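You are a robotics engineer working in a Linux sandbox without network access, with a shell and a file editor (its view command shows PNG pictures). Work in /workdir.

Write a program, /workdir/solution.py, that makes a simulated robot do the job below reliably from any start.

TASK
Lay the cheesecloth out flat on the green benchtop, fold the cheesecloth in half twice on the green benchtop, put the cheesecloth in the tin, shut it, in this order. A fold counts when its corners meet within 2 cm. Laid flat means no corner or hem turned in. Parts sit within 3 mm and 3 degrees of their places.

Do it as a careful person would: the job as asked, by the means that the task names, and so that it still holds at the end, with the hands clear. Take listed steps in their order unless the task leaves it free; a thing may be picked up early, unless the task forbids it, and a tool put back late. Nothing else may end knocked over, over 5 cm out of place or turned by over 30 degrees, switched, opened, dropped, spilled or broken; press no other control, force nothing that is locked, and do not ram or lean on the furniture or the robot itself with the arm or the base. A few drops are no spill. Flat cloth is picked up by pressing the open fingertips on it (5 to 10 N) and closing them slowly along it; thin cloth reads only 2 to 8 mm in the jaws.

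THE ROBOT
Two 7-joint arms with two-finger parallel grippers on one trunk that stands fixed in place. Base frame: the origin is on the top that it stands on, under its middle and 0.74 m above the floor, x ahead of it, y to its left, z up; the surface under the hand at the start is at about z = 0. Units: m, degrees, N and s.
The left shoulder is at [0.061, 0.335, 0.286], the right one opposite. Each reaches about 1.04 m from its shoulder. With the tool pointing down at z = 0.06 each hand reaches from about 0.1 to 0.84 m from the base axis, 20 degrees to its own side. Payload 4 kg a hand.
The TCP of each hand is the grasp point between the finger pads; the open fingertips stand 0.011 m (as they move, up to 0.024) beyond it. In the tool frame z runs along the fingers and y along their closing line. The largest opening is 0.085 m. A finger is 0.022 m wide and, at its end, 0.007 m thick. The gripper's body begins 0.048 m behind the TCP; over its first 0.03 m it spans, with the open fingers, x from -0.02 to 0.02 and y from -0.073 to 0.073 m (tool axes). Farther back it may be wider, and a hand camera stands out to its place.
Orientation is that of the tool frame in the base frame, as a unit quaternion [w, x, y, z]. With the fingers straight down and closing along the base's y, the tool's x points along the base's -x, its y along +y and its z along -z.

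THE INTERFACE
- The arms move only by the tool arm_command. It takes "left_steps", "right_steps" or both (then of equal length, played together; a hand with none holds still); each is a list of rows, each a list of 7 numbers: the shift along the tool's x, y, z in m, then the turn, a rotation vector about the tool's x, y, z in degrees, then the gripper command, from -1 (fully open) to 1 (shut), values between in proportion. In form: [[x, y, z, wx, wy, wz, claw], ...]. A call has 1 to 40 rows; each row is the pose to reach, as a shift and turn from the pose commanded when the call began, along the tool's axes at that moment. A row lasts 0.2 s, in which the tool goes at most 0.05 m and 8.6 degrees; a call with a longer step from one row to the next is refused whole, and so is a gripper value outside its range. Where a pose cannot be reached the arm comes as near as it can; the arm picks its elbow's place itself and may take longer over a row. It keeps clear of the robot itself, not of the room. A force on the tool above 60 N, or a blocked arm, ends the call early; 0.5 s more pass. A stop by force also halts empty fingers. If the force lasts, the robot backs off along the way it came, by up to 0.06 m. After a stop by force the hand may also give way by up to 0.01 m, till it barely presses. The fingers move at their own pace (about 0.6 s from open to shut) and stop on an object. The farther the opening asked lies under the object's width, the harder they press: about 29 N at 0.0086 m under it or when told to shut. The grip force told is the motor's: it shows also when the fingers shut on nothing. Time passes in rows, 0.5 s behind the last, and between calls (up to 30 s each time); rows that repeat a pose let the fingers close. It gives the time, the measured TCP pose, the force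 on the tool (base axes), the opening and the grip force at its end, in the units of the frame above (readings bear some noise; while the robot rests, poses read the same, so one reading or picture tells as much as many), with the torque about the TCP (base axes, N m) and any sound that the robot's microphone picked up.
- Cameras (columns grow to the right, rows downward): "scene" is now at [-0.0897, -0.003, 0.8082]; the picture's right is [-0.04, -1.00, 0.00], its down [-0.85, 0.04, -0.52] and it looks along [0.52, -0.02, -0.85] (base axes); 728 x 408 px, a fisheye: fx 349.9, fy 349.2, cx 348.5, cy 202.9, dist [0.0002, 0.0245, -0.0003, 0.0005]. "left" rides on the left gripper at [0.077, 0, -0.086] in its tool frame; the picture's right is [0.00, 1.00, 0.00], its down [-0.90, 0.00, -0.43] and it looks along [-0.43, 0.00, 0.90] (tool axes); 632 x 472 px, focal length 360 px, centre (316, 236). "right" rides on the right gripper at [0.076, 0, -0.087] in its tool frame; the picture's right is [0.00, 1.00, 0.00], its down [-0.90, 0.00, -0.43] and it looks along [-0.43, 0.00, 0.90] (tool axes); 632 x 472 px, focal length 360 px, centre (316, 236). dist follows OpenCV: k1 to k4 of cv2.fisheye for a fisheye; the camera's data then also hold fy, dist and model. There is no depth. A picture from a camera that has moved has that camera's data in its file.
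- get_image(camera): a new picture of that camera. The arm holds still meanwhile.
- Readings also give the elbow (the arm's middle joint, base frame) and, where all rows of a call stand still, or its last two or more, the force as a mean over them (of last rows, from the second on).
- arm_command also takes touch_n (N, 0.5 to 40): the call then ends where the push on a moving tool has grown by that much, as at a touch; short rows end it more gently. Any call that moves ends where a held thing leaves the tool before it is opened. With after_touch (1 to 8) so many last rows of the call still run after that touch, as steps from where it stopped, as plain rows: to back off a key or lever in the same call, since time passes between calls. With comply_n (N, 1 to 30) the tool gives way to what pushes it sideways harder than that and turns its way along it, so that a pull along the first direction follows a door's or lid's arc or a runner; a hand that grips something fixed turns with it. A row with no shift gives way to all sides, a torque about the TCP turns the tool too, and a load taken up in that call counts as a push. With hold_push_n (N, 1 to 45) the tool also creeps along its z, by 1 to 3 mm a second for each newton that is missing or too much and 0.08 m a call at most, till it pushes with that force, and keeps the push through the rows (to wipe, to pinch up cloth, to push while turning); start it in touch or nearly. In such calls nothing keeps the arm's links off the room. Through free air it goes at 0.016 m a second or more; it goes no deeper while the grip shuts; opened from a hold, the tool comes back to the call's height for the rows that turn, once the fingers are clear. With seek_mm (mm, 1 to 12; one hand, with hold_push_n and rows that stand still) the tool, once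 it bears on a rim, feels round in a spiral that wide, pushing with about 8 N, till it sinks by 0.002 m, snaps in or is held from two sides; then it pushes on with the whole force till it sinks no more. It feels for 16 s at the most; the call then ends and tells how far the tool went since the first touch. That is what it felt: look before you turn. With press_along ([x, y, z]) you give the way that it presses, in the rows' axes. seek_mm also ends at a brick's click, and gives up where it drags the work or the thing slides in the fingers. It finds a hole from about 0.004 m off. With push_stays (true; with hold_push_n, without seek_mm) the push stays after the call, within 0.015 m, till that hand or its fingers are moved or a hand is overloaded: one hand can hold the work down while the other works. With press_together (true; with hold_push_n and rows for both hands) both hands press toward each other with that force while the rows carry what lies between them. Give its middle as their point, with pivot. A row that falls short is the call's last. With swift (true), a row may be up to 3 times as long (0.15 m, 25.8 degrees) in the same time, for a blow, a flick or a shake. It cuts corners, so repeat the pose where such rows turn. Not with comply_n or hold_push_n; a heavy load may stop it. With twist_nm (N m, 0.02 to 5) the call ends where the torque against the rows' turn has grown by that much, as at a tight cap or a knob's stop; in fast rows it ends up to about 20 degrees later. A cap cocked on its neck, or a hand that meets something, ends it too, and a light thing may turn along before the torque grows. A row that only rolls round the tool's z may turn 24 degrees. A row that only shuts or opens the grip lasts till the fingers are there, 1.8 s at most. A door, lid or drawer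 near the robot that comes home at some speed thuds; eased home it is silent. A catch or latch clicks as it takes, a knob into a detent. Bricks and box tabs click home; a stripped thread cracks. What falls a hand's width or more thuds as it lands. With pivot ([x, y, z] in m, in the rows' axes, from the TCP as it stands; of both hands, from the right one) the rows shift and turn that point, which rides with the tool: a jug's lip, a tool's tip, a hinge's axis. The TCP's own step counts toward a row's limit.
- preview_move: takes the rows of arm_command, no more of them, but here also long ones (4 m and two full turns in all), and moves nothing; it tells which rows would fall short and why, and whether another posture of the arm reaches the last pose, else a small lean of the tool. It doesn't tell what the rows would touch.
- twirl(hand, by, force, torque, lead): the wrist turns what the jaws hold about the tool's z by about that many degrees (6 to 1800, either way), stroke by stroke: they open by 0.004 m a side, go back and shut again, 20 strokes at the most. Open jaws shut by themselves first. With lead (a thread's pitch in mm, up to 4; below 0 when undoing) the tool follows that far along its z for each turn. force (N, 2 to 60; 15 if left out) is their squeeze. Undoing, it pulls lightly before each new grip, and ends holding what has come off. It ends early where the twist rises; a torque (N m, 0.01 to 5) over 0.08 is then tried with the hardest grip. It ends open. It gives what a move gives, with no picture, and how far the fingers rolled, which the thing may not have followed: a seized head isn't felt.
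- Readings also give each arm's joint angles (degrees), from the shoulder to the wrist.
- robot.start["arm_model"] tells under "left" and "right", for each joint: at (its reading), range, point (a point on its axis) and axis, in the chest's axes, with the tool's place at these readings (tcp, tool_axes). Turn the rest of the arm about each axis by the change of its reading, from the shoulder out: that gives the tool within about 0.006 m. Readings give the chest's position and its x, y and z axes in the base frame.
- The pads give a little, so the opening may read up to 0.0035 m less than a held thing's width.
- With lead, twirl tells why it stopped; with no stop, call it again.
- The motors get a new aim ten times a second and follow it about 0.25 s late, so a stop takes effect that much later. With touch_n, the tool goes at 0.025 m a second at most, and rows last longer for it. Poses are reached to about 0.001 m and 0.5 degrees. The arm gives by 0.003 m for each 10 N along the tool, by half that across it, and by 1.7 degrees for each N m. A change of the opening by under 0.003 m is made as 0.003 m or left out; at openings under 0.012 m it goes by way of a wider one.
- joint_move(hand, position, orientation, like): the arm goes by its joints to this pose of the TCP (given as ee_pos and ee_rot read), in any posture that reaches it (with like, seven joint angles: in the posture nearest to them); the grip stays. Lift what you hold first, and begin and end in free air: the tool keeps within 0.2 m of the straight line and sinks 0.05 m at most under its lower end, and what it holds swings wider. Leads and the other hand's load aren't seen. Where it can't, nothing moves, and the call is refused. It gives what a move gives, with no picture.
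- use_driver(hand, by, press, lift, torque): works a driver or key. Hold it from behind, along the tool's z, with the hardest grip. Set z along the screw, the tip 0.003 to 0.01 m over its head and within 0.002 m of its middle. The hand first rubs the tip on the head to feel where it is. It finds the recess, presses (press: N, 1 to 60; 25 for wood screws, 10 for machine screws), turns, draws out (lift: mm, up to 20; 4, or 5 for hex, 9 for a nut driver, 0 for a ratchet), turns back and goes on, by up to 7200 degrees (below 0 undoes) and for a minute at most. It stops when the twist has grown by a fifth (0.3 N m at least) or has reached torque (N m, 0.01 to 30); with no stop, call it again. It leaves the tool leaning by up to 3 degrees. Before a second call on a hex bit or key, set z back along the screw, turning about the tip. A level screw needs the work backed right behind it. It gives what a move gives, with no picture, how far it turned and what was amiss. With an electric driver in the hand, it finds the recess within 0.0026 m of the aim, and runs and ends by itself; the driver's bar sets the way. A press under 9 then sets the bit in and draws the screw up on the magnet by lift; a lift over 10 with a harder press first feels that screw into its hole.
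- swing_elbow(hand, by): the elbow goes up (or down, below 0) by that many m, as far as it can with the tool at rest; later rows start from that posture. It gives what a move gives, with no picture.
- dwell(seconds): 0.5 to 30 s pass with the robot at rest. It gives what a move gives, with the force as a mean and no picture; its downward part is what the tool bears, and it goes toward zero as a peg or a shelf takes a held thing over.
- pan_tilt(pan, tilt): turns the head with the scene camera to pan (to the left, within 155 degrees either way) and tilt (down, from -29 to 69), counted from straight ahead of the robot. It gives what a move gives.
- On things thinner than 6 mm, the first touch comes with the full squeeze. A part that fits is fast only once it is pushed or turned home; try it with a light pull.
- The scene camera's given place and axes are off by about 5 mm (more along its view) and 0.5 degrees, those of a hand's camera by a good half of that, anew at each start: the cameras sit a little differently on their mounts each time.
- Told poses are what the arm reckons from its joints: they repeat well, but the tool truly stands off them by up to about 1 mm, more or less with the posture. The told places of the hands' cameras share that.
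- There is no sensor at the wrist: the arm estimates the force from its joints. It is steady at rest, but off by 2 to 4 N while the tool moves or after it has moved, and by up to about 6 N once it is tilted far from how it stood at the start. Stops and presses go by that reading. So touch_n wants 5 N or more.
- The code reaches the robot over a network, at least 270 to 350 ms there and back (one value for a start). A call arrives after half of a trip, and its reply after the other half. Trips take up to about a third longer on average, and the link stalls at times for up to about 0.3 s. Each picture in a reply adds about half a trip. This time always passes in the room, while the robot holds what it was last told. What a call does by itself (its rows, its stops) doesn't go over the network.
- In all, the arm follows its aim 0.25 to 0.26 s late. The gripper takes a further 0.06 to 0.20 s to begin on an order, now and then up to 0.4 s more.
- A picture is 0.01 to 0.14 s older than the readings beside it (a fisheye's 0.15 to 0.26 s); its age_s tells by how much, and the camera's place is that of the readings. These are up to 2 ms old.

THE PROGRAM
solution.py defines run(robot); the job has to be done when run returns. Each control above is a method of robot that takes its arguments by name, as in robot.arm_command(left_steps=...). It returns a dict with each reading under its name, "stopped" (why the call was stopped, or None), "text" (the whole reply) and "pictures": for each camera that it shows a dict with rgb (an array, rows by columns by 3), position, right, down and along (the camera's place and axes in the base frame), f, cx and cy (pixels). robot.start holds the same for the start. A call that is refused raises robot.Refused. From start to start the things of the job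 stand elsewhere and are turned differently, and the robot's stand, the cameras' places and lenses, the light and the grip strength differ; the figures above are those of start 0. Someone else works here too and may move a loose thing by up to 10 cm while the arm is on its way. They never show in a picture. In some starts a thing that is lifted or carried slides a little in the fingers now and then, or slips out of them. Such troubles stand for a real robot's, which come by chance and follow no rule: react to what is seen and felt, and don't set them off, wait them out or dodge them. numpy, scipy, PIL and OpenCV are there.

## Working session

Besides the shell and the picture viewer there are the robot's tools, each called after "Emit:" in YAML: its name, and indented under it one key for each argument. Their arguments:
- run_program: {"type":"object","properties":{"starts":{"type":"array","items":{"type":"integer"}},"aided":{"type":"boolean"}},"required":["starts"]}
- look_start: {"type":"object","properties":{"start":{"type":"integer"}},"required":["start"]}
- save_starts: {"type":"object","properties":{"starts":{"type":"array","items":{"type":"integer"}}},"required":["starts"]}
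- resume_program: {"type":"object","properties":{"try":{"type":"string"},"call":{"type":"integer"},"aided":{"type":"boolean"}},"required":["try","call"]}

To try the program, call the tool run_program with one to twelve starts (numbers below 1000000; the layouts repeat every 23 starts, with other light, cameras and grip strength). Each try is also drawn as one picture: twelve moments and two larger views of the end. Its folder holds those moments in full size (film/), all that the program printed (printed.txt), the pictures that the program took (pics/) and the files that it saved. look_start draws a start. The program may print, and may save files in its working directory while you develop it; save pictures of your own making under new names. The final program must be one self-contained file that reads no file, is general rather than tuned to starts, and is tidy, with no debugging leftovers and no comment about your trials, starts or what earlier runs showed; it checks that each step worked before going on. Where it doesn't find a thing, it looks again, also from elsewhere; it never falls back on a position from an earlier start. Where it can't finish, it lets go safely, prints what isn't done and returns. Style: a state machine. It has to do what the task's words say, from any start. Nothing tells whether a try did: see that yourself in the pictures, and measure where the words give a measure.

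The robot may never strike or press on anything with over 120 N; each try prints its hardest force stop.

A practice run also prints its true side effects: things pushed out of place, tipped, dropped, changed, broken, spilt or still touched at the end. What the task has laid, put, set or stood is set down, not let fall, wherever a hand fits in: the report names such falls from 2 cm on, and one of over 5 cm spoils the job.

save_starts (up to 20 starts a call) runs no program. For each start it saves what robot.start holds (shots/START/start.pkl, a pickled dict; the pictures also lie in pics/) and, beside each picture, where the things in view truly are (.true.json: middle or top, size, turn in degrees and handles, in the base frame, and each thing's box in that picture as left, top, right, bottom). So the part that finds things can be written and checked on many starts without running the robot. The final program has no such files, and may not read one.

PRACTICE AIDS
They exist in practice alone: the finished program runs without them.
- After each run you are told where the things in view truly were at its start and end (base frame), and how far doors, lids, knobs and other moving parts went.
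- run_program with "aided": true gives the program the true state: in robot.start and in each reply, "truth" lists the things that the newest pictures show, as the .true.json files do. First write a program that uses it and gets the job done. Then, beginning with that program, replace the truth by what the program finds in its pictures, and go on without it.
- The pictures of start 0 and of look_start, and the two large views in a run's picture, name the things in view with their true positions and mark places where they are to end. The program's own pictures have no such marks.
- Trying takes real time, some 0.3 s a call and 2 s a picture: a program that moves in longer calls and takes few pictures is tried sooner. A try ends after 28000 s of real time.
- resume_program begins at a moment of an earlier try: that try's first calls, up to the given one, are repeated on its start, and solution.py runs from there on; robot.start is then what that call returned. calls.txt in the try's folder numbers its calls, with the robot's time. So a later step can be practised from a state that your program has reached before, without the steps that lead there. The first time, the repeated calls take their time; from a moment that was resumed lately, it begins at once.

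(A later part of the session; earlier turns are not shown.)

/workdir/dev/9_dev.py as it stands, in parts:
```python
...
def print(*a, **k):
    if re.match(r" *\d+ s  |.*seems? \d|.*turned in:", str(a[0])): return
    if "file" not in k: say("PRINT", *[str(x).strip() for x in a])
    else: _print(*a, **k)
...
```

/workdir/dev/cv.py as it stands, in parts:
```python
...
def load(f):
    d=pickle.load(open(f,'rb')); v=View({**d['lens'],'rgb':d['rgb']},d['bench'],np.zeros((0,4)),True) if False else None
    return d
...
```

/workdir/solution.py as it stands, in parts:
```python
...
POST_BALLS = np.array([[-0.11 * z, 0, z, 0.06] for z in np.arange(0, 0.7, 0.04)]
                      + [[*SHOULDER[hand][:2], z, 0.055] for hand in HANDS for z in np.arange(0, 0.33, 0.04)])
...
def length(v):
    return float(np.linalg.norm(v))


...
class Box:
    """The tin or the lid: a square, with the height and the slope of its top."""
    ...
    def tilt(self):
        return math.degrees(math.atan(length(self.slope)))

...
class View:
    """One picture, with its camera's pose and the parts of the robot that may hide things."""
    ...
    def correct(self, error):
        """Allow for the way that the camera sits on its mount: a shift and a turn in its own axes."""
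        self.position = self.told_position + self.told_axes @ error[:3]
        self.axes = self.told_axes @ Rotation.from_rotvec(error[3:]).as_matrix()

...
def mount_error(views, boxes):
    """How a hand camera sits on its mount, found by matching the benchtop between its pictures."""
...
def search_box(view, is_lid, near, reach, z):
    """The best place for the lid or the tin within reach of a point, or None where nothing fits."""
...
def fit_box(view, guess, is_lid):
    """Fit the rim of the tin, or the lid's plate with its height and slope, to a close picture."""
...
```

Emit:
run_program:
  starts: [506,508,510,512,514,516,518,520,522,524,526,528]
  aided: false

```text
start 506: the program ran to its end; ended at 1624 s after 659 calls; force stops 0; side effects: none; picture: runs/126_start506/film.png
truly, at the start (base frame, m): cheesecloth middle [0.363, -0.005, 0.021], its own corners [[0.33, -0.099, 0.001], [0.294, 0.02, 0.001], [0.263, 0.051, 0.03], [0.48, -0.039, 0.001]], 25% lying open; green benchtop top [0.28, -0.05, 0.0], turned -90.0 degrees; cloth tin top [0.351, 0.32, 0.004], turned 64.0 degrees; tin middle [0.351, 0.32, 0.023], turned 64.0 degrees; blue tin lid middle [0.354, -0.369, 0.022], turned -25.0 degrees
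truly, at the end (base frame, m): green benchtop top [0.28, -0.05, 0.0], turned -90.0 degrees; tin middle [0.351, 0.32, 0.023], turned 64.0 degrees; blue tin lid middle [0.352, 0.319, 0.059], turned -27.0 degrees
s seem 48 mm apart
  655 s  unfold
  686 s  inspect
  696 s  spread
  728 s  inspect
  736 s  spread
  774 s  inspect
  778 s  check_flat
         corners or hems turned in: 1; ridges: no
  778 s  iron
  793 s  inspect
  798 s  check_flat
         corners or hems turned in: 0; ridges: no
  798 s  fold_once
  820 s  inspect
  824 s  check_strip
         two corners seem 30 mm apart
         two corners seem 1 mm apart
  838 s  iron
  853 s  inspect
  858 s  check_strip
         two corners seem 22 mm apart
         two corners seem 1 mm apart
  872 s  iron
  887 s  inspect
  893 s  check_strip
         two corners seem 1 mm apart
         two corners seem 1 mm apart
  906 s  fold_again
         the fingers do not hold a clean pleat of both layers
  935 s  inspect
  938 s  check_strip
         two corners seem 1 mm apart
         two corners seem 1 mm apart
  948 s  fold_again
         the fingers do not hold a clean pleat of both layers
  976 s  inspect
  982 s  check_strip
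         two corners seem 1 mm apart
         two corners seem 1 mm apart
  996 s  fold_again
 1020 s  inspect
 1024 s  check_packet
         the four corners seem 80 mm apart
 1029 s  unfold
 1053 s  inspect
 1056 s  spread
 1096 s  inspect
 1106 s  spread
 1148 s  inspect
 1156 s  check_flat
         corners or hems turned in: 3; ridges: no
 1156 s  iron
 1195 s  inspect
 1201 s  spread
 1238 s  inspect
 1242 s  check_flat
         corners or hems turned in: 1; ridges: no
 1242 s  iron
 1257 s  inspect
 1262 s  check_flat
         corners or hems turned in: 1; ridges: no
 1262 s  spread
 1304 s  inspect
 1309 s  check_flat
         corners or hems turned in: 0; ridges: no
 1309 s  fold_once
 1331 s  inspect
 1336 s  check_strip
         two corners seem 1 mm apart
         two corners seem 1 mm apart
 1350 s  fold_again
 1375 s  inspect
 1379 s  check_packet
         the four corners seem 5 mm apart
         the top one seems 12 mm above the lowest
 1388 s  stow
 1388 s  slide
 1403 s  inspect
 1406 s  check_packet
 1406 s  stow
 1433 s  check_tin
         the four corners seem 5 mm apart
         the top one seems 11 mm above the lowest
 1453 s  bring_lid
 1480 s  bring_lid
 1480 s  shut
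 1514 s  check_lid
         the lid does not sit in the tin
 1525 s  bring_lid
 1553 s  check_tin
 1561 s  bring_lid
 1561 s  shut
         the knob is not between the fingers
 1580 s  bring_lid
 1580 s  shut
 1615 s  check_lid
 1620 s  finish
Done: the cloth is folded twice and lies in the shut tin.

start 508: the program ran to its end; ended at 787 s after 308 calls; force stops 0; side effects: none; picture: runs/126_start508/film.png
truly, at the start (base frame, m): cheesecloth middle [0.336, 0.224, 0.02], its own corners [[0.254, 0.161, 0.001], [0.264, 0.288, 0.001], [0.283, 0.318, 0.037], [0.417, 0.129, 0.001]], 28% lying open; green benchtop top [0.18, 0.25, 0.0], turned -90.0 degrees; cloth tin top [0.262, 0.541, 0.004], turned -98.0 degrees; tin middle [0.262, 0.541, 0.023], turned -98.0 degrees; blue tin lid middle [0.224, -0.03, 0.022], turned 95.0 degrees
truly, at the end (base frame, m): green benchtop top [0.18, 0.25, 0.0], turned -90.0 degrees; cloth tin top [0.262, 0.541, 0.004], turned -98.0 degrees; tin middle [0.262, 0.541, 0.023], turned -98.0 degrees; blue tin lid middle [0.263, 0.541, 0.059], turned 82.0 degrees
    0 s  survey
   43 s  make_room
   88 s  inspect
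   99 s  spread
  142 s  inspect
  149 s  spread
  190 s  inspect
  197 s  check_flat
         corners or hems turned in: 0; ridges: no
  197 s  fold_once
  219 s  inspect
  224 s  check_strip
         two corners seem 1 mm apart
         two corners seem 1 mm apart
  239 s  fold_again
         the fingers do not hold a clean pleat of both layers
  267 s  inspect
  273 s  check_strip
         two corners seem 1 mm apart
         two corners seem 1 mm apart
  288 s  fold_again
         the fingers do not hold a clean pleat of both layers
  318 s  inspect
  320 s  check_strip
         two corners seem 1 mm apart
         two corners seem 0 mm apart
  332 s  fold_again
         the fingers do not hold a clean pleat of both layers
  364 s  inspect
  373 s  check_strip
         two corners seem 0 mm apart
         two corners seem 1 mm apart
  384 s  iron
  398 s  inspect
  401 s  check_strip
         two corners seem 1 mm apart
         two corners seem 1 mm apart
  417 s  fold_again
  442 s  inspect
  446 s  check_packet
         the four corners seem 75 mm apart
  455 s  unfold
  484 s  inspect
  495 s  spread
  534 s  inspect
  538 s  spread
  579 s  inspect
  583 s  check_flat
         corners or hems turned in: 0; ridges: no
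  583 s  fold_once
  606 s  inspect
  611 s  check_strip
         two corners seem 12 mm apart
         two corners seem 1 mm apart
  625 s  iron
  640 s  inspect
  645 s  check_strip
         two corners seem 1 mm apart
         two corners seem 1 mm apart
  661 s  fold_again
  686 s  inspect
  691 s  check_packet
         the four corners seem 7 mm apart
         the top one seems 10 mm above the lowest
  700 s  stow
  730 s  check_tin
         the four corners seem 13 mm apart
         the top one seems 8 mm above the lowest
  745 s  bring_lid
  745 s  shut
  777 s  check_lid
  784 s  finish
Done: the cloth is folded twice and lies in the shut tin.

start 510: the program ran to its end; ended at 3060 s after 1226 calls; force stops 0; side effects: none; picture: runs/126_start510/film.png
truly, at the start (base frame, m): cheesecloth middle [0.474, -0.049, 0.021], its own corners [[0.415, -0.137, 0.001], [0.412, -0.01, 0.001], [0.412, 0.079, 0.007], [0.553, -0.136, 0.002]], 29% lying open; green benchtop top [0.28, -0.05, 0.0], turned -90.0 degrees; cloth tin top [0.433, 0.358, 0.004], turned 179.0 degrees; tin middle [0.433, 0.358, 0.023], turned 179.0 degrees; blue tin lid middle [0.324, -0.34, 0.022], turned 112.0 degrees
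truly, at the end (base frame, m): green benchtop top [0.28, -0.05, 0.0], turned -90.0 degrees; tin middle [0.435, 0.358, 0.023], turned -180.0 degrees; blue tin lid middle [0.435, 0.356, 0.059], turned 90.0 degrees
    the fingers do not hold a clean pleat of both layers
 2082 s  inspect
 2085 s  check_strip
         two corners seem 1 mm apart
         two corners seem 5 mm apart
 2095 s  fold_again
         the fingers do not hold a clean pleat of both layers
 2120 s  inspect
 2123 s  check_strip
         two corners seem 1 mm apart
         two corners seem 11 mm apart
 2136 s  iron
 2148 s  inspect
 2153 s  check_strip
         two corners seem 1 mm apart
         two corners seem 3 mm apart
 2166 s  fold_again
         the fingers do not hold a clean pleat of both layers
 2195 s  inspect
 2198 s  check_strip
         two corners seem 1 mm apart
         two corners seem 2 mm apart
 2211 s  fold_again
 2236 s  inspect
 2240 s  check_packet
         the four corners seem 29 mm apart
 2245 s  unfold
 2276 s  inspect
 2285 s  spread
 2323 s  inspect
 2333 s  spread
 2371 s  inspect
 2375 s  spread
 2416 s  inspect
 2421 s  check_flat
         corners or hems turned in: 1; ridges: no
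 2421 s  iron
 2435 s  inspect
 2441 s  check_flat
         corners or hems turned in: 1; ridges: no
 2441 s  spread
 2477 s  inspect
 2482 s  check_flat
         corners or hems turned in: 1; ridges: no
 2482 s  iron
 2495 s  inspect
 2499 s  check_flat
         corners or hems turned in: 1; ridges: no
 2499 s  spread
         the load slipped out of the fingers
 2536 s  inspect
 2549 s  spread
 2593 s  inspect
 2598 s  spread
         the load slipped out of the fingers
 2638 s  inspect
 2669 s  spread
 2696 s  inspect
 2702 s  spread
 2746 s  inspect
 2750 s  spread
 2790 s  inspect
 2794 s  check_flat
         corners or hems turned in: 1; ridges: no
 2794 s  iron
 2808 s  inspect
 2814 s  check_flat
         corners or hems turned in: 0; ridges: no
 2814 s  fold_once
 2838 s  inspect
 2846 s  check_strip
         two corners seem 13 mm apart
         two corners seem 1 mm apart
 2860 s  iron
 2878 s  inspect
 2882 s  check_strip
         two corners seem 1 mm apart
         two corners seem 1 mm apart
 2898 s  fold_again
 2922 s  inspect
 2926 s  check_packet
         the four corners seem 13 mm apart
         the top one seems 12 mm above the lowest
 2935 s  stow
 2935 s  slide
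 2952 s  inspect
 2955 s  check_packet
 2955 s  stow
 2982 s  check_tin
         the four corners seem 17 mm apart
         the top one seems 9 mm above the lowest
 2995 s  bring_lid
 3020 s  bring_lid
 3020 s  shut
 3054 s  check_lid
 3057 s  finish
Done: the cloth is folded twice and lies in the shut tin.

start 512: the program ran to its end; ended at 779 s after 323 calls; force stops 0; side effects: none; picture: runs/126_start512/film.png
truly, at the start (base frame, m): cheesecloth middle [0.412, -0.067, 0.022], its own corners [[0.345, -0.144, 0.001], [0.352, -0.025, 0.001], [0.364, 0.033, 0.038], [0.54, -0.143, 0.002]], 29% lying open; green benchtop top [0.28, -0.05, 0.0], turned -90.0 degrees; cloth tin top [0.417, 0.288, 0.004], turned 81.0 degrees; tin middle [0.417, 0.288, 0.023], turned 81.0 degrees; blue tin lid middle [0.353, -0.403, 0.022], turned -30.0 degrees
truly, at the end (base frame, m): cheesecloth middle [0.412, 0.285, 0.01], its own corners [[0.313, 0.217, 0.005], [0.313, 0.227, 0.023], [0.307, 0.223, 0.009], [0.315, 0.225, 0.007]], 25% lying open; green benchtop top [0.28, -0.05, 0.0], turned -90.0 degrees; cloth tin top [0.417, 0.287, 0.004], turned 81.0 degrees; tin middle [0.417, 0.287, 0.023], turned 81.0 degrees; blue tin lid middle [0.36, -0.023, 0.022], turned 1.0 degrees
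    0 s  survey
   49 s  make_room
   79 s  inspect
   84 s  spread
  129 s  inspect
  133 s  spread
  170 s  inspect
  174 s  check_flat
         corners or hems turned in: 0; ridges: no
  174 s  fold_once
  197 s  inspect
  201 s  check_strip
         two corners seem 0 mm apart
         two corners seem 1 mm apart
  215 s  fold_again
  240 s  inspect
  244 s  check_packet
         the four corners seem 7 mm apart
         the top one seems 18 mm above the lowest
  252 s  pat
  262 s  check_packet
         the four corners seem 7 mm apart
         the top one seems 17 mm above the lowest
  270 s  stow
  270 s  slide
  286 s  inspect
  289 s  check_packet
  289 s  stow
  316 s  check_tin
         the four corners seem 4 mm apart
         the top one seems 14 mm above the lowest
  329 s  bring_lid
         the knob is not between the fingers
  347 s  bring_lid
  380 s  bring_lid
  380 s  shut
         the load slipped out of the fingers
  404 s  bring_lid
  404 s  shut
  434 s  check_lid
         the lid does not sit in the tin
  438 s  bring_lid
  462 s  check_tin
  466 s  bring_lid
  466 s  shut
  493 s  check_lid
         the lid does not sit in the tin
  496 s  bring_lid
  518 s  check_tin
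  524 s  bring_lid
  524 s  shut
         the load slipped out of the fingers
  545 s  bring_lid
  545 s  shut
  575 s  check_lid
         the lid does not sit in the tin
  578 s  bring_lid
  600 s  check_tin
  604 s  bring_lid
  604 s  shut
  632 s  check_lid
         the lid does not sit in the tin
  635 s  bring_lid
  658 s  check_tin
  666 s  bring_lid
  666 s  shut
  692 s  check_lid
         the lid does not sit in the tin
  695 s  bring_lid
  720 s  check_tin
  723 s  bring_lid
  723 s  shut
  750 s  check_lid
         the lid does not sit in the tin
  752 s  bring_lid
  775 s  check_tin
  778 s  bring_lid
Stopped, as 'bring_lid' was tried too often. Not done: shut the tin.

start 514: the program ran to its end; ended at 490 s after 193 calls; force stops 0; side effects: none; picture: runs/126_start514/film.png
truly, at the start (base frame, m): cheesecloth middle [0.412, 0.101, 0.019], its own corners [[0.308, 0.094, 0.001], [0.407, 0.176, 0.001], [0.436, 0.22, 0.019], [0.42, -0.017, 0.001]], 28% lying open; green benchtop top [0.304, 0.191, 0.0], turned -135.0 degrees; cloth tin top [0.646, 0.325, 0.004], turned 158.0 degrees; tin middle [0.646, 0.325, 0.023], turned 158.0 degrees; blue tin lid middle [0.222, -0.107, 0.022], turned 41.0 degrees
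truly, at the end (base frame, m): green benchtop top [0.304, 0.191, 0.0], turned -135.0 degrees; tin middle [0.646, 0.325, 0.023], turned 158.0 degrees; blue tin lid middle [0.646, 0.324, 0.059], turned 68.0 degrees
    0 s  survey
   46 s  make_room
   85 s  inspect
   89 s  spread
  137 s  inspect
  141 s  spread
  177 s  inspect
  181 s  check_flat
         corners or hems turned in: 0; ridges: no
  181 s  fold_once
  203 s  inspect
  208 s  check_strip
         two corners seem 6 mm apart
         two corners seem 1 mm apart
  226 s  fold_again
         the fingers do not hold a clean pleat of both layers
  252 s  inspect
  255 s  check_strip
         two corners seem 7 mm apart
         two corners seem 1 mm apart
  270 s  fold_again
         the fingers do not hold a clean pleat of both layers
  297 s  inspect
  300 s  check_strip
         two corners seem 9 mm apart
         two corners seem 0 mm apart
  319 s  iron
  333 s  inspect
  338 s  check_strip
         two corners seem 10 mm apart
         two corners seem 1 mm apart
  355 s  fold_again
  378 s  inspect
  382 s  check_packet
         the four corners seem 1 mm apart
         the top one seems 0 mm above the lowest
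  391 s  stow
  391 s  slide
  410 s  inspect
  413 s  check_packet
  413 s  stow
  441 s  check_tin
         the four corners seem 5 mm apart
         the top one seems 5 mm above the lowest
  452 s  bring_lid
  452 s  shut
  484 s  check_lid
  487 s  finish
Done: the cloth is folded twice and lies in the shut tin.

start 516: the program ran to its end; ended at 3620 s after 1397 calls; force stops 0; side effects: none; picture: runs/126_start516/film.png
truly, at the start (base frame, m): cheesecloth middle [0.435, 0.119, 0.02], its own corners [[0.332, 0.121, 0.001], [0.426, 0.202, 0.001], [0.478, 0.223, 0.049], [0.409, 0.016, 0.015]], 26% lying open; green benchtop top [0.304, 0.191, 0.0], turned -135.0 degrees; cloth tin top [0.648, 0.409, 0.004], turned 9.0 degrees; tin middle [0.648, 0.409, 0.023], turned 9.0 degrees; blue tin lid middle [0.201, -0.156, 0.022], turned -42.0 degrees
truly, at the end (base frame, m): cheesecloth middle [0.348, 0.08, 0.014], its own corners [[0.348, -0.126, 0.027], [0.402, 0.159, 0.022], [0.338, 0.07, 0.001], [0.296, 0.169, 0.022]], 27% lying open; green benchtop top [0.304, 0.191, 0.0], turned -135.0 degrees; cloth tin top [0.648, 0.409, 0.004], turned 9.0 degrees; tin middle [0.648, 0.409, 0.023], turned 9.0 degrees; blue tin lid middle [0.274, 0.493, 0.022], turned -45.0 degrees
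nspect
 2385 s  unfold
         the fingers closed on nothing
 2410 s  inspect
 2415 s  spread
 2460 s  inspect
 2466 s  spread
 2510 s  inspect
 2514 s  spread
 2557 s  inspect
 2562 s  spread
 2600 s  inspect
 2604 s  check_flat
         corners or hems turned in: 1; ridges: no
 2604 s  iron
 2620 s  inspect
 2625 s  check_flat
         corners or hems turned in: 1; ridges: no
 2625 s  spread
 2664 s  inspect
 2668 s  check_flat
         corners or hems turned in: 0; ridges: no
 2668 s  fold_once
 2691 s  inspect
 2703 s  check_strip
         two corners seem 8 mm apart
         two corners seem 1 mm apart
 2721 s  fold_again
 2743 s  inspect
 2748 s  check_packet
         the four corners seem 55 mm apart
 2752 s  unfold
 2792 s  inspect
 2799 s  spread
 2832 s  inspect
 2837 s  spread
 2878 s  inspect
 2882 s  check_flat
         corners or hems turned in: 2; ridges: no
 2882 s  iron
 2910 s  inspect
 2916 s  spread
         the fingers closed on nothing
 2944 s  inspect
 2954 s  spread
 2998 s  inspect
 3003 s  spread
 3044 s  inspect
 3048 s  check_flat
         corners or hems turned in: 3; ridges: no
 3048 s  iron
 3087 s  inspect
 3091 s  check_flat
         corners or hems turned in: 2; ridges: no
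 3091 s  iron
 3124 s  inspect
 3128 s  check_flat
         corners or hems turned in: 2; ridges: no
 3128 s  iron
 3155 s  inspect
 3159 s  spread
 3198 s  inspect
 3202 s  check_flat
         corners or hems turned in: 2; ridges: no
 3202 s  iron
 3231 s  inspect
 3234 s  spread
 3263 s  inspect
 3266 s  spread
 3308 s  inspect
 3315 s  spread
 3355 s  inspect
 3359 s  check_flat
         corners or hems turned in: 2; ridges: yes
 3359 s  spread
         the fingers closed on nothing
 3386 s  inspect
 3391 s  spread
 3434 s  inspect
 3439 s  check_flat
         corners or hems turned in: 1; ridges: no
 3439 s  iron
 3454 s  inspect
 3458 s  check_flat
         corners or hems turned in: 1; ridges: no
 3458 s  spread
 3499 s  inspect
 3503 s  check_flat
         corners or hems turned in: 1; ridges: no
 3503 s  iron
 3517 s  inspect
 3521 s  check_flat
         corners or hems turned in: 1; ridges: no
 3521 s  spread
 3562 s  inspect
 3567 s  check_flat
         corners or hems turned in: 1; ridges: no
 3567 s  iron
 3580 s  inspect
 3586 s  check_flat
         corners or hems turned in: 1; ridges: no
 3586 s  spread
 3615 s  inspect
Stopped, as the time is up. Not done: lay the cloth flat, fold it once, fold it again, put it in the tin, shut the tin.

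start 518: the program ran to its end; ended at 480 s after 199 calls; force stops 0; side effects: none; picture: runs/126_start518/film.png
truly, at the start (base frame, m): cheesecloth middle [0.428, -0.002, 0.019], its own corners [[0.353, -0.074, 0.001], [0.378, 0.052, 0.001], [0.392, 0.059, 0.016], [0.515, -0.099, 0.002]], 28% lying open; green benchtop top [0.28, -0.05, 0.0], turned -90.0 degrees; cloth tin top [0.293, 0.372, 0.004], turned -154.0 degrees; tin middle [0.293, 0.372, 0.023], turned -154.0 degrees; blue tin lid middle [0.354, -0.362, 0.022], turned -16.0 degrees
truly, at the end (base frame, m): green benchtop top [0.28, -0.05, 0.0], turned -90.0 degrees; cloth tin top [0.293, 0.373, 0.004], turned -154.0 degrees; tin middle [0.293, 0.373, 0.023], turned -154.0 degrees; blue tin lid middle [0.291, 0.374, 0.059], turned 26.0 degrees
    0 s  survey
   33 s  make_room
   61 s  inspect
   65 s  spread
  110 s  inspect
  114 s  spread
  154 s  inspect
  162 s  check_flat
         corners or hems turned in: 0; ridges: no
  162 s  fold_once
  185 s  inspect
  190 s  check_strip
         two corners seem 0 mm apart
         two corners seem 1 mm apart
  204 s  fold_again
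         the fingers do not hold a clean pleat of both layers
  231 s  inspect
  234 s  check_strip
         two corners seem 0 mm apart
         two corners seem 1 mm apart
  244 s  iron
  256 s  inspect
  259 s  check_strip
         two corners seem 3 mm apart
         two corners seem 6 mm apart
  274 s  fold_again
  274 s  slide
  288 s  inspect
  294 s  check_strip
         two corners seem 2 mm apart
         two corners seem 1 mm apart
  304 s  fold_again
  327 s  inspect
  332 s  check_packet
         the four corners seem 1 mm apart
         the top one seems 0 mm above the lowest
  343 s  stow
  343 s  slide
  359 s  inspect
  365 s  check_packet
  365 s  stow
  391 s  check_tin
         the four corners seem 12 mm apart
         the top one seems 7 mm above the lowest
  414 s  bring_lid
  440 s  bring_lid
  440 s  shut
  472 s  check_lid
  475 s  finish
Done: the cloth is folded twice and lies in the shut tin.

start 520: the program ran to its end; ended at 781 s after 318 calls; force stops 0; side effects: none; picture: runs/126_start520/film.png
truly, at the start (base frame, m): cheesecloth middle [0.439, -0.047, 0.022], its own corners [[0.401, -0.141, 0.001], [0.366, -0.021, 0.001], [0.364, 0.051, 0.039], [0.506, -0.102, 0.002]], 25% lying open; green benchtop top [0.28, -0.05, 0.0], turned -90.0 degrees; cloth tin top [0.33, 0.34, 0.004], turned 163.0 degrees; tin middle [0.33, 0.34, 0.023], turned 163.0 degrees; blue tin lid middle [0.358, -0.46, 0.022], turned -29.0 degrees
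truly, at the end (base frame, m): green benchtop top [0.28, -0.05, 0.0], turned -90.0 degrees; tin middle [0.33, 0.34, 0.023], turned 163.0 degrees; blue tin lid middle [0.331, 0.339, 0.059], turned -17.0 degrees
    0 s  survey
   38 s  make_room
   38 s  inspect
   45 s  spread
   90 s  inspect
   94 s  spread
  137 s  inspect
  141 s  check_flat
         corners or hems turned in: 0; ridges: no
  141 s  fold_once
  163 s  inspect
  171 s  check_strip
         two corners seem 7 mm apart
         two corners seem 0 mm apart
  184 s  fold_again
         the fingers do not hold a clean pleat of both layers
  212 s  inspect
  215 s  check_strip
         two corners seem 8 mm apart
         two corners seem 0 mm apart
  225 s  fold_again
         the fingers do not hold a clean pleat of both layers
  253 s  inspect
  256 s  check_strip
         two corners seem 8 mm apart
         two corners seem 0 mm apart
  268 s  fold_again
         the fingers do not hold a clean pleat of both layers
  298 s  inspect
  301 s  check_strip
         two corners seem 9 mm apart
         two corners seem 0 mm apart
  312 s  iron
  327 s  inspect
         the tin or the lid has moved
  332 s  survey
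  352 s  make_room
  352 s  inspect
  359 s  check_strip
         two corners seem 10 mm apart
         two corners seem 1 mm apart
  373 s  fold_again
  398 s  inspect
  402 s  check_packet
         the four corners seem 59 mm apart
  406 s  unfold
  430 s  inspect
  438 s  spread
  483 s  inspect
  488 s  spread
  526 s  inspect
  531 s  check_flat
         corners or hems turned in: 0; ridges: no
  531 s  fold_once
  555 s  inspect
  565 s  check_strip
         two corners seem 1 mm apart
         two corners seem 1 mm apart
  578 s  fold_again
  602 s  inspect
  606 s  check_packet
         the four corners seem 12 mm apart
         the top one seems 18 mm above the lowest
  614 s  pat
  626 s  check_packet
         the four corners seem 12 mm apart
         the top one seems 12 mm above the lowest
  636 s  stow
  636 s  slide
  652 s  inspect
  655 s  check_packet
  655 s  stow
  683 s  check_tin
         the four corners seem 17 mm apart
         the top one seems 9 mm above the lowest
  702 s  bring_lid
  730 s  bring_lid
  730 s  shut
  765 s  check_lid
  777 s  finish
Done: the cloth is folded twice and lies in the shut tin.

start 522: the program ran to its end; ended at 506 s after 200 calls; force stops 0; side effects: none; picture: runs/126_start522/film.png
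truly, at the start (base frame, m): cheesecloth middle [0.419, -0.075, 0.018], its own corners [[0.356, -0.158, 0.001], [0.34, -0.028, 0.001], [0.341, -0.03, 0.013], [0.549, -0.151, 0.001]], 28% lying open; green benchtop top [0.28, -0.05, 0.0], turned -90.0 degrees; cloth tin top [0.439, 0.36, 0.004], turned -14.0 degrees; tin middle [0.439, 0.36, 0.023], turned -14.0 degrees; blue tin lid middle [0.453, -0.452, 0.022], turned -162.0 degrees
truly, at the end (base frame, m): green benchtop top [0.28, -0.05, 0.0], turned -90.0 degrees; tin middle [0.439, 0.36, 0.023], turned -14.0 degrees; blue tin lid middle [0.438, 0.358, 0.059], turned 166.0 degrees
    0 s  survey
   48 s  make_room
   48 s  inspect
   56 s  spread
  101 s  inspect
  114 s  spread
  154 s  inspect
  159 s  spread
  202 s  inspect
  206 s  spread
  242 s  inspect
  246 s  check_flat
         corners or hems turned in: 0; ridges: no
  246 s  fold_once
  267 s  inspect
  274 s  check_strip
         two corners seem 1 mm apart
         two corners seem 1 mm apart
  287 s  fold_again
  312 s  inspect
  316 s  check_packet
         the four corners seem 5 mm apart
         the top one seems 11 mm above the lowest
  325 s  stow
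  325 s  slide
  341 s  inspect
  344 s  check_packet
  344 s  stow
  370 s  check_tin
         the four corners seem 16 mm apart
         the top one seems 11 mm above the lowest
  392 s  pat
  401 s  check_tin
         the four corners seem 16 mm apart
         the top one seems 12 mm above the lowest
  424 s  bring_lid
         the knob is not between the fingers
  441 s  bring_lid
  470 s  bring_lid
  470 s  shut
  500 s  check_lid
  503 s  finish
Done: the cloth is folded twice and lies in the shut tin.

start 524: the program ran to its end; ended at 3475 s after 1431 calls; force stops 0; side effects: none; picture: runs/126_start524/film.png
truly, at the start (base frame, m): cheesecloth middle [0.457, -0.109, 0.021], its own corners [[0.368, -0.15, 0.001], [0.429, -0.043, 0.001], [0.462, 0.003, 0.042], [0.472, -0.229, 0.001]], 25% lying open; green benchtop top [0.28, -0.05, 0.0], turned -90.0 degrees; cloth tin top [0.367, 0.335, 0.004], turned -84.0 degrees; tin middle [0.367, 0.335, 0.023], turned -84.0 degrees; blue tin lid middle [0.354, -0.337, 0.022], turned 121.0 degrees
truly, at the end (base frame, m): green benchtop top [0.28, -0.05, 0.0], turned -90.0 degrees; tin middle [0.377, 0.323, 0.023], turned -79.0 degrees; blue tin lid middle [0.377, 0.323, 0.059], turned 101.0 degrees
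4 s  inspect
 2568 s  check_flat
         corners or hems turned in: 1; ridges: no
 2568 s  iron
 2584 s  inspect
 2592 s  check_flat
         corners or hems turned in: 1; ridges: no
 2592 s  spread
 2634 s  inspect
 2639 s  check_flat
         corners or hems turned in: 0; ridges: no
 2639 s  fold_once
 2661 s  inspect
 2678 s  check_strip
         two corners seem 19 mm apart
         two corners seem 19 mm apart
 2692 s  iron
 2719 s  inspect
 2724 s  spread
         the fingers closed on nothing
 2760 s  inspect
 2771 s  spread
 2808 s  inspect
 2812 s  spread
         the fingers closed on nothing
 2834 s  inspect
 2838 s  spread
 2871 s  inspect
 2875 s  spread
 2905 s  inspect
 2910 s  spread
 2950 s  inspect
 2955 s  spread
 2995 s  inspect
 2999 s  check_flat
         corners or hems turned in: 2; ridges: no
 2999 s  iron
 3031 s  inspect
 3036 s  check_flat
         corners or hems turned in: 0; ridges: no
 3036 s  fold_once
 3058 s  inspect
 3063 s  check_strip
         two corners seem 9 mm apart
         two corners seem 1 mm apart
 3077 s  iron
 3091 s  inspect
 3095 s  check_strip
         two corners seem 11 mm apart
         two corners seem 1 mm apart
 3110 s  fold_again
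         the fingers do not hold a clean pleat of both layers
 3137 s  inspect
 3140 s  check_strip
         two corners seem 12 mm apart
         two corners seem 1 mm apart
 3153 s  fold_again
 3153 s  slide
 3166 s  inspect
 3170 s  check_strip
         two corners seem 11 mm apart
         two corners seem 1 mm apart
 3180 s  fold_again
 3180 s  slide
 3196 s  inspect
 3200 s  check_strip
         two corners seem 11 mm apart
         two corners seem 1 mm apart
 3215 s  fold_again
 3240 s  inspect
 3246 s  check_packet
         the four corners seem 8 mm apart
         the top one seems 17 mm above the lowest
 3254 s  pat
 3269 s  check_packet
         the four corners seem 9 mm apart
         the top one seems 17 mm above the lowest
 3282 s  stow
 3282 s  slide
 3308 s  inspect
 3314 s  check_packet
 3314 s  stow
 3339 s  check_tin
         the four corners seem 12 mm apart
         the top one seems 17 mm above the lowest
 3354 s  pat
 3369 s  check_tin
         the four corners seem 18 mm apart
         the top one seems 19 mm above the lowest
 3382 s  bring_lid
 3408 s  bring_lid
 3408 s  shut
         the knob is not between the fingers
 3434 s  bring_lid
 3434 s  shut
 3468 s  check_lid
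 3470 s  finish
Done: the cloth is folded twice and lies in the shut tin.

start 526: the program ran to its end; ended at 444 s after 182 calls; force stops 0; side effects: none; picture: runs/126_start526/film.png
truly, at the start (base frame, m): cheesecloth middle [0.378, -0.06, 0.019], its own corners [[0.314, -0.133, 0.001], [0.323, -0.014, 0.001], [0.33, -0.003, 0.013], [0.453, -0.163, 0.001]], 26% lying open; green benchtop top [0.28, -0.05, 0.0], turned -90.0 degrees; cloth tin top [0.365, 0.315, 0.004], turned -86.0 degrees; tin middle [0.365, 0.315, 0.023], turned -86.0 degrees; blue tin lid middle [0.378, -0.471, 0.022], turned 28.0 degrees
truly, at the end (base frame, m): green benchtop top [0.28, -0.05, 0.0], turned -90.0 degrees; tin middle [0.365, 0.315, 0.023], turned -86.0 degrees; blue tin lid middle [0.364, 0.316, 0.059], turned 4.0 degrees
    0 s  survey
   30 s  make_room
   30 s  inspect
   38 s  spread
   84 s  inspect
   91 s  spread
  132 s  inspect
  136 s  check_flat
         corners or hems turned in: 0; ridges: no
  136 s  fold_once
  160 s  inspect
  176 s  check_strip
         two corners seem 50 mm apart
         two corners seem 1 mm apart
  189 s  iron
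  217 s  inspect
  223 s  check_strip
         two corners seem 36 mm apart
         two corners seem 1 mm apart
  237 s  iron
  252 s  inspect
  257 s  check_strip
         two corners seem 4 mm apart
         two corners seem 1 mm apart
  270 s  fold_again
  294 s  inspect
  298 s  check_packet
         the four corners seem 9 mm apart
         the top one seems 20 mm above the lowest
  307 s  pat
  319 s  check_packet
         the four corners seem 6 mm apart
         the top one seems 14 mm above the lowest
  329 s  stow
  356 s  check_tin
         the four corners seem 9 mm apart
         the top one seems 12 mm above the lowest
  378 s  bring_lid
  402 s  bring_lid
  402 s  shut
  437 s  check_lid
  439 s  finish
Done: the cloth is folded twice and lies in the shut tin.

start 528: the program ran to its end; ended at 472 s after 180 calls; force stops 0; side effects: none; picture: runs/126_start528/film.png
truly, at the start (base frame, m): cheesecloth middle [0.471, -0.02, 0.021], its own corners [[0.413, -0.109, 0.001], [0.409, 0.013, 0.001], [0.423, 0.021, 0.015], [0.581, -0.076, 0.001]], 27% lying open; green benchtop top [0.28, -0.05, 0.0], turned -90.0 degrees; cloth tin top [0.399, 0.313, 0.004], turned 4.0 degrees; tin middle [0.399, 0.313, 0.023], turned 4.0 degrees; blue tin lid middle [0.333, -0.323, 0.022], turned 62.0 degrees
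truly, at the end (base frame, m): green benchtop top [0.28, -0.05, 0.0], turned -90.0 degrees; tin middle [0.399, 0.313, 0.023], turned 4.0 degrees; blue tin lid middle [0.399, 0.313, 0.059], turned 94.0 degrees
    0 s  survey
   48 s  make_room
         the knob is not between the fingers
   71 s  survey
   89 s  make_room
  122 s  inspect
  126 s  spread
  172 s  inspect
  177 s  spread
  220 s  inspect
  225 s  check_flat
         corners or hems turned in: 0; ridges: no
  225 s  fold_once
  249 s  inspect
  254 s  check_strip
         two corners seem 0 mm apart
         two corners seem 1 mm apart
  270 s  fold_again
  295 s  inspect
  299 s  check_packet
         the four corners seem 11 mm apart
         the top one seems 21 mm above the lowest
  308 s  pat
  320 s  check_packet
         the four corners seem 11 mm apart
         the top one seems 18 mm above the lowest
  330 s  stow
  330 s  slide
  346 s  inspect
  349 s  check_packet
  349 s  stow
  377 s  check_tin
         the four corners seem 13 mm apart
         the top one seems 10 mm above the lowest
  396 s  bring_lid
  423 s  bring_lid
  423 s  shut
  462 s  check_lid
  469 s  finish
Done: the cloth is folded twice and lies in the shut tin.
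```

```bash
cd /workdir/runs/126_start512; ls pics | grep png | tail -45 | tr '\n' ' '; echo; wc -l calls.txt; awk 'NR>=118 && NR<=215' calls.txt | cut -c1-200
```

```text
122_left.png 126_left.png 133_left.png 137_left.png 146_left.png 159_left.png 162_left.png 165_left.png 168_right.png 176_right.png 180_right.png 191_left.png 193_left.png 203_left.png 205_left.png 216_left.png 219_left.png 230_left.png 231_left.png 233_left.png 244_left.png 245_left.png 257_left.png 258_left.png 260_left.png 270_left.png 272_left.png 283_left.png 284_left.png 294_left.png 295_left.png 298_left.png 308_left.png 309_left.png 321_left.png 322_left.png 324_left.png 335_left.png 337_left.png 348_left.png 349_left.png 351_left.png 362_left.png 363_left.png 373_left.png 
323 calls.txt
118 299.8 s arm_command
119 302.4 s arm_command
120 303.9 s arm_command
121 308.9 s arm_command
122 313.0 s arm_command
123 315.8 s arm_command
124 318.5 s arm_command
125 318.8 s get_image
126 323.2 s arm_command
127 324.5 s arm_command
128 324.9 s get_image
129 327.5 s arm_command
130 328.8 s arm_command
131 329.1 s get_image
132 334.7 s arm_command
133 335.0 s get_image
134 337.6 s arm_command
135 339.0 s arm_command
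136 341.5 s arm_command
137 343.4 s arm_command
138 345.1 s arm_command
139 346.6 s arm_command
140 351.3 s arm_command
141 351.6 s get_image
142 356.3 s arm_command
143 360.8 s joint_move
144 361.2 s get_image
145 364.9 s arm_command
146 366.2 s arm_command
147 368.7 s arm_command
148 370.9 s arm_command
149 375.3 s arm_command
150 376.9 s arm_command
151 378.6 s arm_command
152 380.3 s arm_command
153 383.9 s arm_command
154 384.3 s get_image
155 389.2 s arm_command
156 389.6 s get_image
157 392.2 s arm_command
158 393.5 s arm_command
159 396.9 s arm_command
160 398.8 s arm_command
161 400.6 s arm_command
162 402.3 s arm_command
163 403.6 s arm_command
164 407.5 s arm_command
165 407.9 s get_image
166 412.0 s arm_command
167 412.4 s get_image
168 415.0 s arm_command
169 416.3 s arm_command
170 418.9 s arm_command
171 421.2 s arm_command
172 428.5 s arm_command
173 430.4 s arm_command
174 432.1 s arm_command
175 433.7 s arm_command
176 437.6 s arm_command
177 438.1 s get_image
178 441.4 s arm_command
179 441.7 s get_image
180 444.2 s arm_command
181 445.4 s arm_command
182 448.0 s arm_command
183 450.4 s arm_command
184 457.0 s arm_command
185 458.9 s arm_command
186 460.9 s arm_command
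187 462.4 s arm_command
188 465.7 s arm_command
189 466.0 s get_image
190 466.8 s get_image
191 471.7 s arm_command
192 472.1 s get_image
193 475.1 s arm_command
194 476.4 s arm_command
195 479.0 s arm_command
196 480.8 s arm_command
197 487.0 s arm_command
198 489.2 s arm_command
199 490.9 s arm_command
200 493.1 s arm_command
201 495.8 s arm_command
202 496.2 s get_image
203 498.5 s get_image
204 501.0 s arm_command
205 502.3 s arm_command
206 504.9 s arm_command
207 506.6 s arm_command
208 513.1 s arm_command
209 514.9 s arm_command
210 517.0 s arm_command
211 518.5 s arm_command
212 521.7 s arm_command
213 524.2 s joint_move
214 524.6 s get_image
215 525.6 s get_image
```

View /workdir/runs/126_start512/film.png

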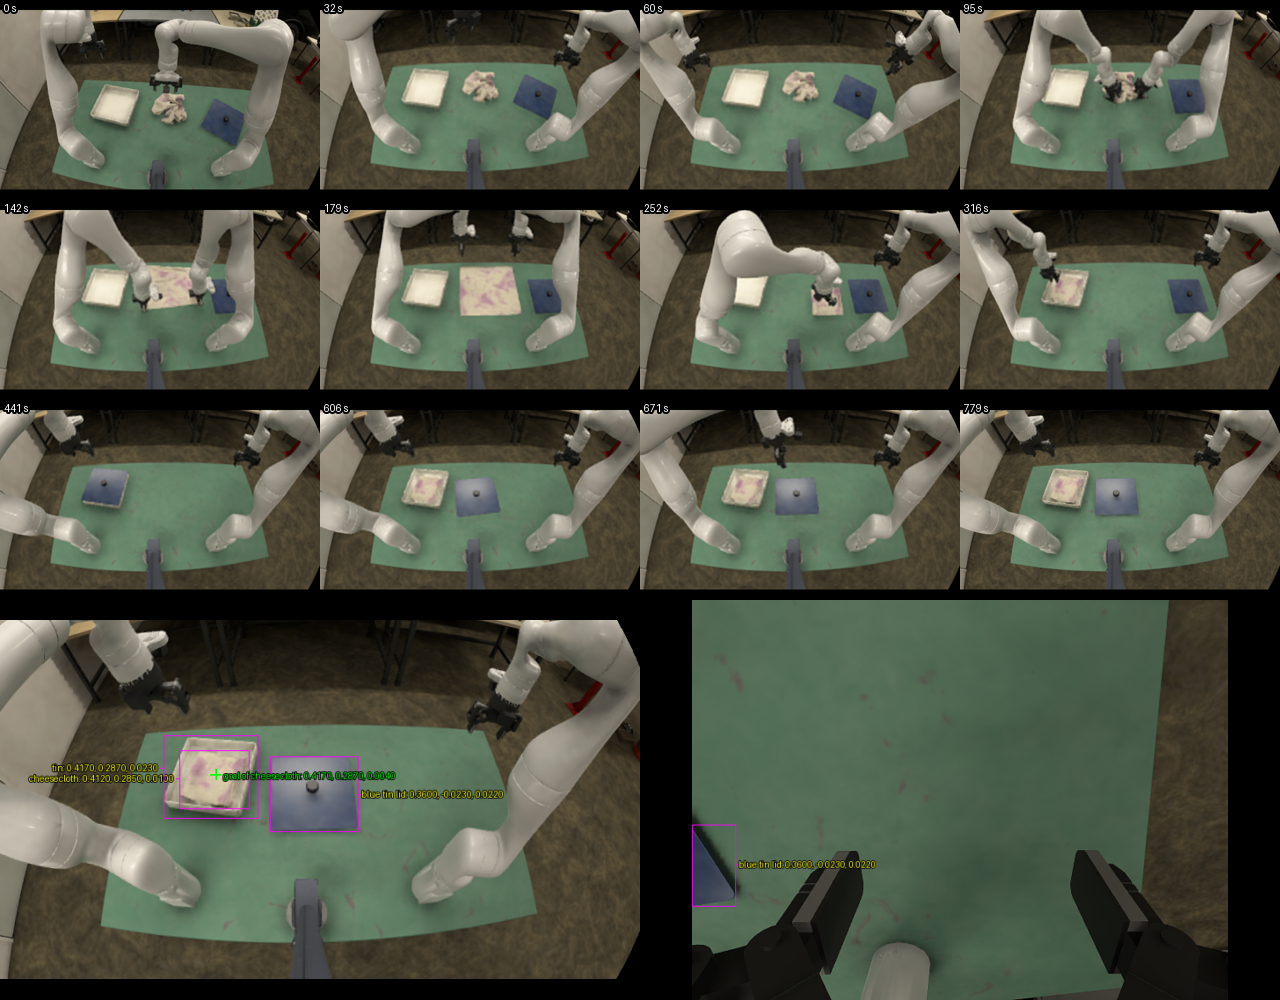

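```bash
cd /workdir; cat > /tmp/lid.py <<'EOF'
import sys, json, glob, numpy as np, cv2, importlib.util
from PIL import Image
spec=importlib.util.spec_from_file_location('s','/workdir/solution.py'); s=importlib.util.module_from_spec(spec); sys.modules['s']=s; spec.loader.exec_module(s)
def pic(f):
    d=json.load(open(f[:-4]+'.json')); d['rgb']=np.array(Image.open(f).convert('RGB')); return d
def view(f, bc): return s.View(pic(f), bc, np.zeros((0,4)), True)
run='runs/126_start512/pics/'
first=sorted(glob.glob(run+'*_left.png'))[1]
bc=view(first,None).bench_colour
ims=[]
for n,guess,is_lid in (('191',(0.417,0.287),0),('193',(0.36,-0.02),1),('216',(0.417,0.287),1),('219',(0.417,0.287),1),('244',(0.417,0.287),1),('283',(0.417,0.287),1),('308',(0.417,0.287),1),('335',(0.417,0.287),1),('362',(0.417,0.287),1)):
    v=view(run+n+'_left.png',bc)
    z=0.048 if guess[1]>0.2 else 0.011
    f=s.search_box(v,bool(is_lid),np.array(guess),0.14,z)
    b=s.fit_box(v,f,bool(is_lid)) if f else None
    print(n, None if b is None else (np.round(b.centre,4), round(b.yaw,1), round(b.z,4), round(b.tilt(),2)))
    im=pic(run+n+'_left.png')['rgb'].copy()
    m=im.copy(); m[v.colours.blue]=(0,0,255); m[v.colours.green]=(0,160,0)
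    ims.append(np.vstack([im[:290],m[:290]])[::1,90:540])
Image.fromarray(np.hstack([ims[1],ims[2],ims[4],ims[5]])).save('/tmp/lid.png')
EOF
python3 /tmp/lid.py
```

```text
191 (array([0.414 , 0.2862]), 81.2, np.float64(0.0511), 0.0)
193 (array([ 0.3076, -0.1727]), 89.9, np.float64(0.0157), 0.13)
216 (array([0.4146, 0.2862]), 81.0, np.float64(0.0529), 0.86)
219 (array([0.4142, 0.2867]), 81.0, np.float64(0.0526), 0.57)
244 (array([0.4146, 0.2868]), 81.5, np.float64(0.0527), 0.63)
283 (array([0.4145, 0.285 ]), 81.2, np.float64(0.0525), 0.65)
308 (array([0.415 , 0.2857]), 81.8, np.float64(0.0526), 0.48)
335 (array([0.418 , 0.2851]), 80.2, np.float64(0.0563), 1.4)
362 (array([0.4155, 0.2851]), 81.2, np.float64(0.0529), 0.56)
```

View /tmp/lid.png

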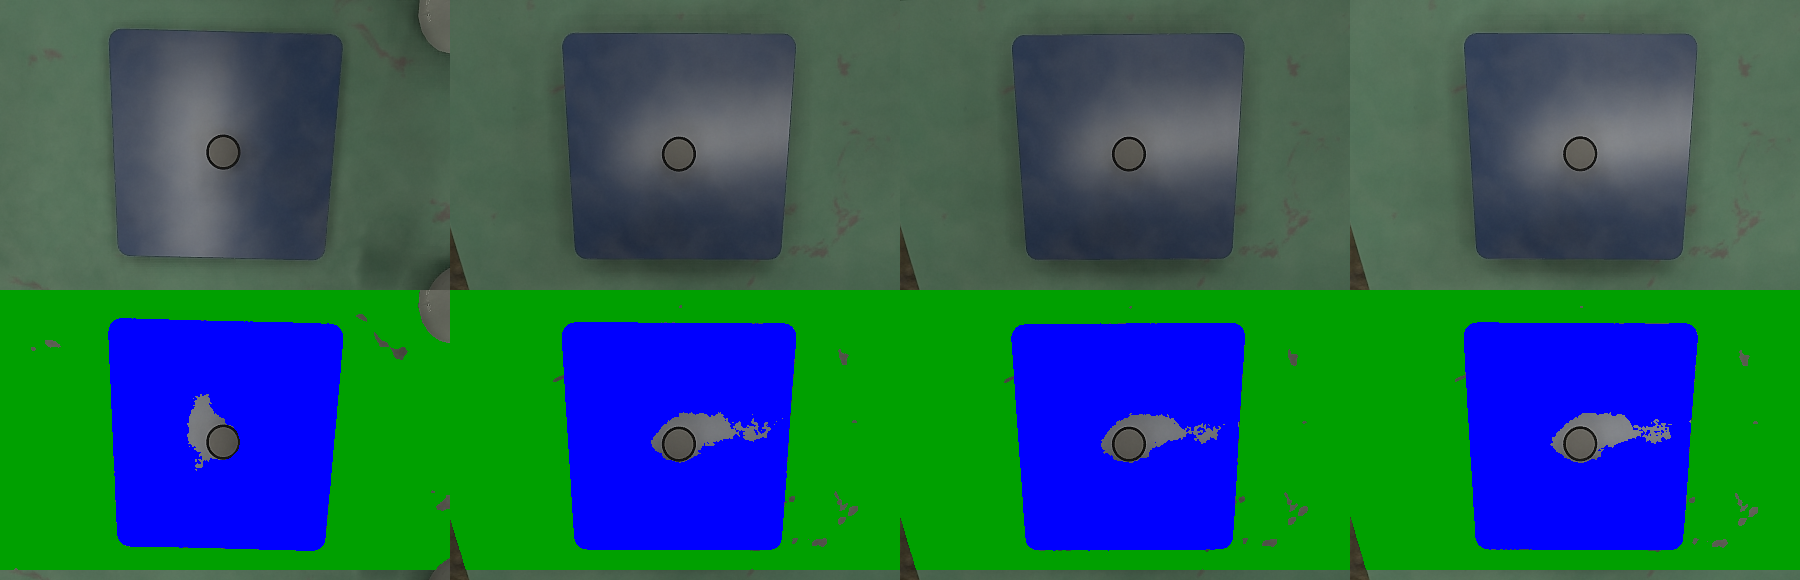

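```bash
cd /workdir; cat > /tmp/lid2.py <<'EOF'
import sys, json, glob, re, numpy as np, cv2, importlib.util
from PIL import Image
spec=importlib.util.spec_from_file_location('s','/workdir/solution.py'); s=importlib.util.module_from_spec(spec); sys.modules['s']=s; spec.loader.exec_module(s)
def pic(f):
    d=json.load(open(f[:-4]+'.json')); d['rgb']=np.array(Image.open(f).convert('RGB')); return d
def view(f, bc): return s.View(pic(f), bc, s.POST_BALLS[s.POST_BALLS[:,2]<0.33], True)
T={506:((.351,.32),64,(.354,-.369),-25),508:((.262,.541),-98,(.224,-.03),95),512:((.417,.288),81,(.353,-.403),-30),514:((.646,.325),158,(.222,-.107),41),518:((.293,.372),-154,(.354,-.362),-16),
520:((.33,.34),163,(.358,-.46),-29),522:((.439,.36),-14,(.453,-.452),-162),526:((.365,.315),-86,(.378,-.471),28),528:((.399,.313),4,(.333,-.323),62)}
for st in map(int,sys.argv[1:]):
    t,ty,l,ly=T[st]
    fs=sorted((f for f in glob.glob(f'runs/126_start{st}/pics/*.png') if 'scene' not in f and not f.split('/')[-1].startswith('000')), key=lambda f:int(f.split('/')[-1].split('_')[0]))
    hand=fs[0].split('_')[-1]
    bc=view(fs[0],None).bench_colour
    vs=[view(f,bc) for f in fs[:3]]
    m=s.mount_error(vs,[s.Box(np.array(t),ty,s.TIN,s.TIN_RIM),s.Box(np.array(l),ly,s.LID,s.LID_PLATE)])
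    out=[]
    for f in [f for f in fs if f.endswith(hand)][-(12 if st in (506,512) else 2):]:
        v=view(f,bc); v.correct(m)
        on=s.length(v.position[:2]-np.array(t))<0.08
        b=s.search_box(v,True,v.position[:2],0.1,0.048 if on else 0.011)
        b=b and s.fit_box(v,b,True)
        if b: out.append(f"{'tin' if on else 'bench'} {1000*(b.z-(0.048 if on else 0.011)):+.1f}/{b.tilt():.1f}")
    print(st,np.round(m[:3]*1000,1),out,flush=True)
EOF
(python3 /tmp/lid2.py 512 508 514 518 520 & python3 /tmp/lid2.py 506 522 526 528; wait)
```

```text
512 [-2.4 -0.3 -0.1] ['tin +4.8/0.3', 'bench +4.5/0.5', 'tin +8.4/1.7', 'tin +8.7/1.8', 'bench +5.1/0.4', 'tin +4.9/0.3', 'tin +4.6/0.3']
506 [0.9 1.1 3.1] ['bench +2.7/0.2', 'tin +7.5/1.8', 'tin +7.3/1.9', 'bench +2.6/0.3', 'bench -5.4/5.7', 'bench +2.6/0.1', 'tin +2.2/0.7']
508 [ 0.7 -0.1 -1.4] ['bench -2.9/0.9', 'tin -2.1/0.7']
522 [ 2.9  3.5 -4.4] ['bench +3.5/0.3', 'tin +3.3/0.6']
514 [ 3.1 -0.5  0.3] ['bench -2.1/0.5', 'tin -1.4/0.6']
526 [-2.2  3.6  0.1] ['bench +3.4/0.5', 'tin +3.0/0.4']
518 [2.2 0.8 2.1] ['bench +0.7/0.4', 'tin +0.6/0.3']
528 [-0.2 -3.4 -2.5] ['bench +1.0/0.2', 'tin +0.8/0.1']
520 [ 1.5 -1.8 -1.5] ['bench +2.7/0.6', 'tin +2.8/0.6']
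```

```bash
cd /workdir/runs; for s in 506 510 516 524; do echo "== $s"; awk '/ s  /{st=$3; t=$1; if (st=="spread") printf "s"; else if (st=="iron") printf "i"; else if (st=="fold_once") printf " F1@%d ", t; else if (st=="fold_again") printf " F2"; else if (st=="unfold") printf " U "; else if (st=="take_out") printf " OUT "; else if (st=="pat") printf " PAT"; else if (st=="stow") printf " ST"; next} /clean pleat/{printf "(weak)"} /four corners/{printf " D%d", $5} /top one/{printf " h%d", $5} /slipped/{printf "<slip>"} END {print ""}' 126_start$s/printed.txt; done; grep -c slipped 126_start*/printed.txt
```

```text
== 506
sss F1@208 i F2 D21 U ssi F1@476  F2(weak)i F2 F2 D48 U ssi F1@798 ii F2(weak) F2(weak) F2 D80 U ssisis F1@1309  F2 D5 h12 ST ST D5 h11
== 510
sssssssssisisisssssisisi F1@1030 i F2(weak) F2 D24 U ssi F1@1323 ii F2(weak) F2(weak) F2(weak) F2 D68 U sssisiisi F1@2017  F2(weak) F2(weak)i F2(weak) F2 D29 U sssisis<slip>ss<slip>sssi F1@2814 i F2 D13 h12 ST ST D17 h9
== 516
ss F1@174  F2(weak) F2(weak) F2 D10 h15 PAT D7 h7 ST U s F1@475  F2 D15 h19 PAT D8 h4 ST U ss<slip>sssisi F1@966  F2(weak)i F2 D18 U ssssisisissis F1@1613 isssi F1@1834 i F2 D26 U sssiisi F1@2265 i F2 U ssssis F1@2668  F2 D55 U ssisssiiisisssssisisis
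== 524
s<slip>ssss F1@271  F2 D65 U ssssssssisss F1@872 i F2(weak) F2 D16 h16 PAT D5 h13 ST ST D25 OUT sssissssssssssssss<slip>ssssssis F1@2096  F2(weak) F2 D11 h23 PAT D11 h19 ST ST D13 h23 PAT D14 h22 PAT D18 h28 OUT ssssis F1@2639 isssssssi F1@3036 i F2(weak) F2 F2 F2 D8 h17 PAT D9 h17 ST ST D12 h17 PAT D18 h19
126_start506/printed.txt:0
126_start508/printed.txt:0
126_start510/printed.txt:2
126_start512/printed.txt:2
126_start514/printed.txt:0
126_start516/printed.txt:1
126_start518/printed.txt:0
126_start520/printed.txt:0
126_start522/printed.txt:0
126_start524/printed.txt:2
126_start526/printed.txt:0
126_start528/printed.txt:0
```

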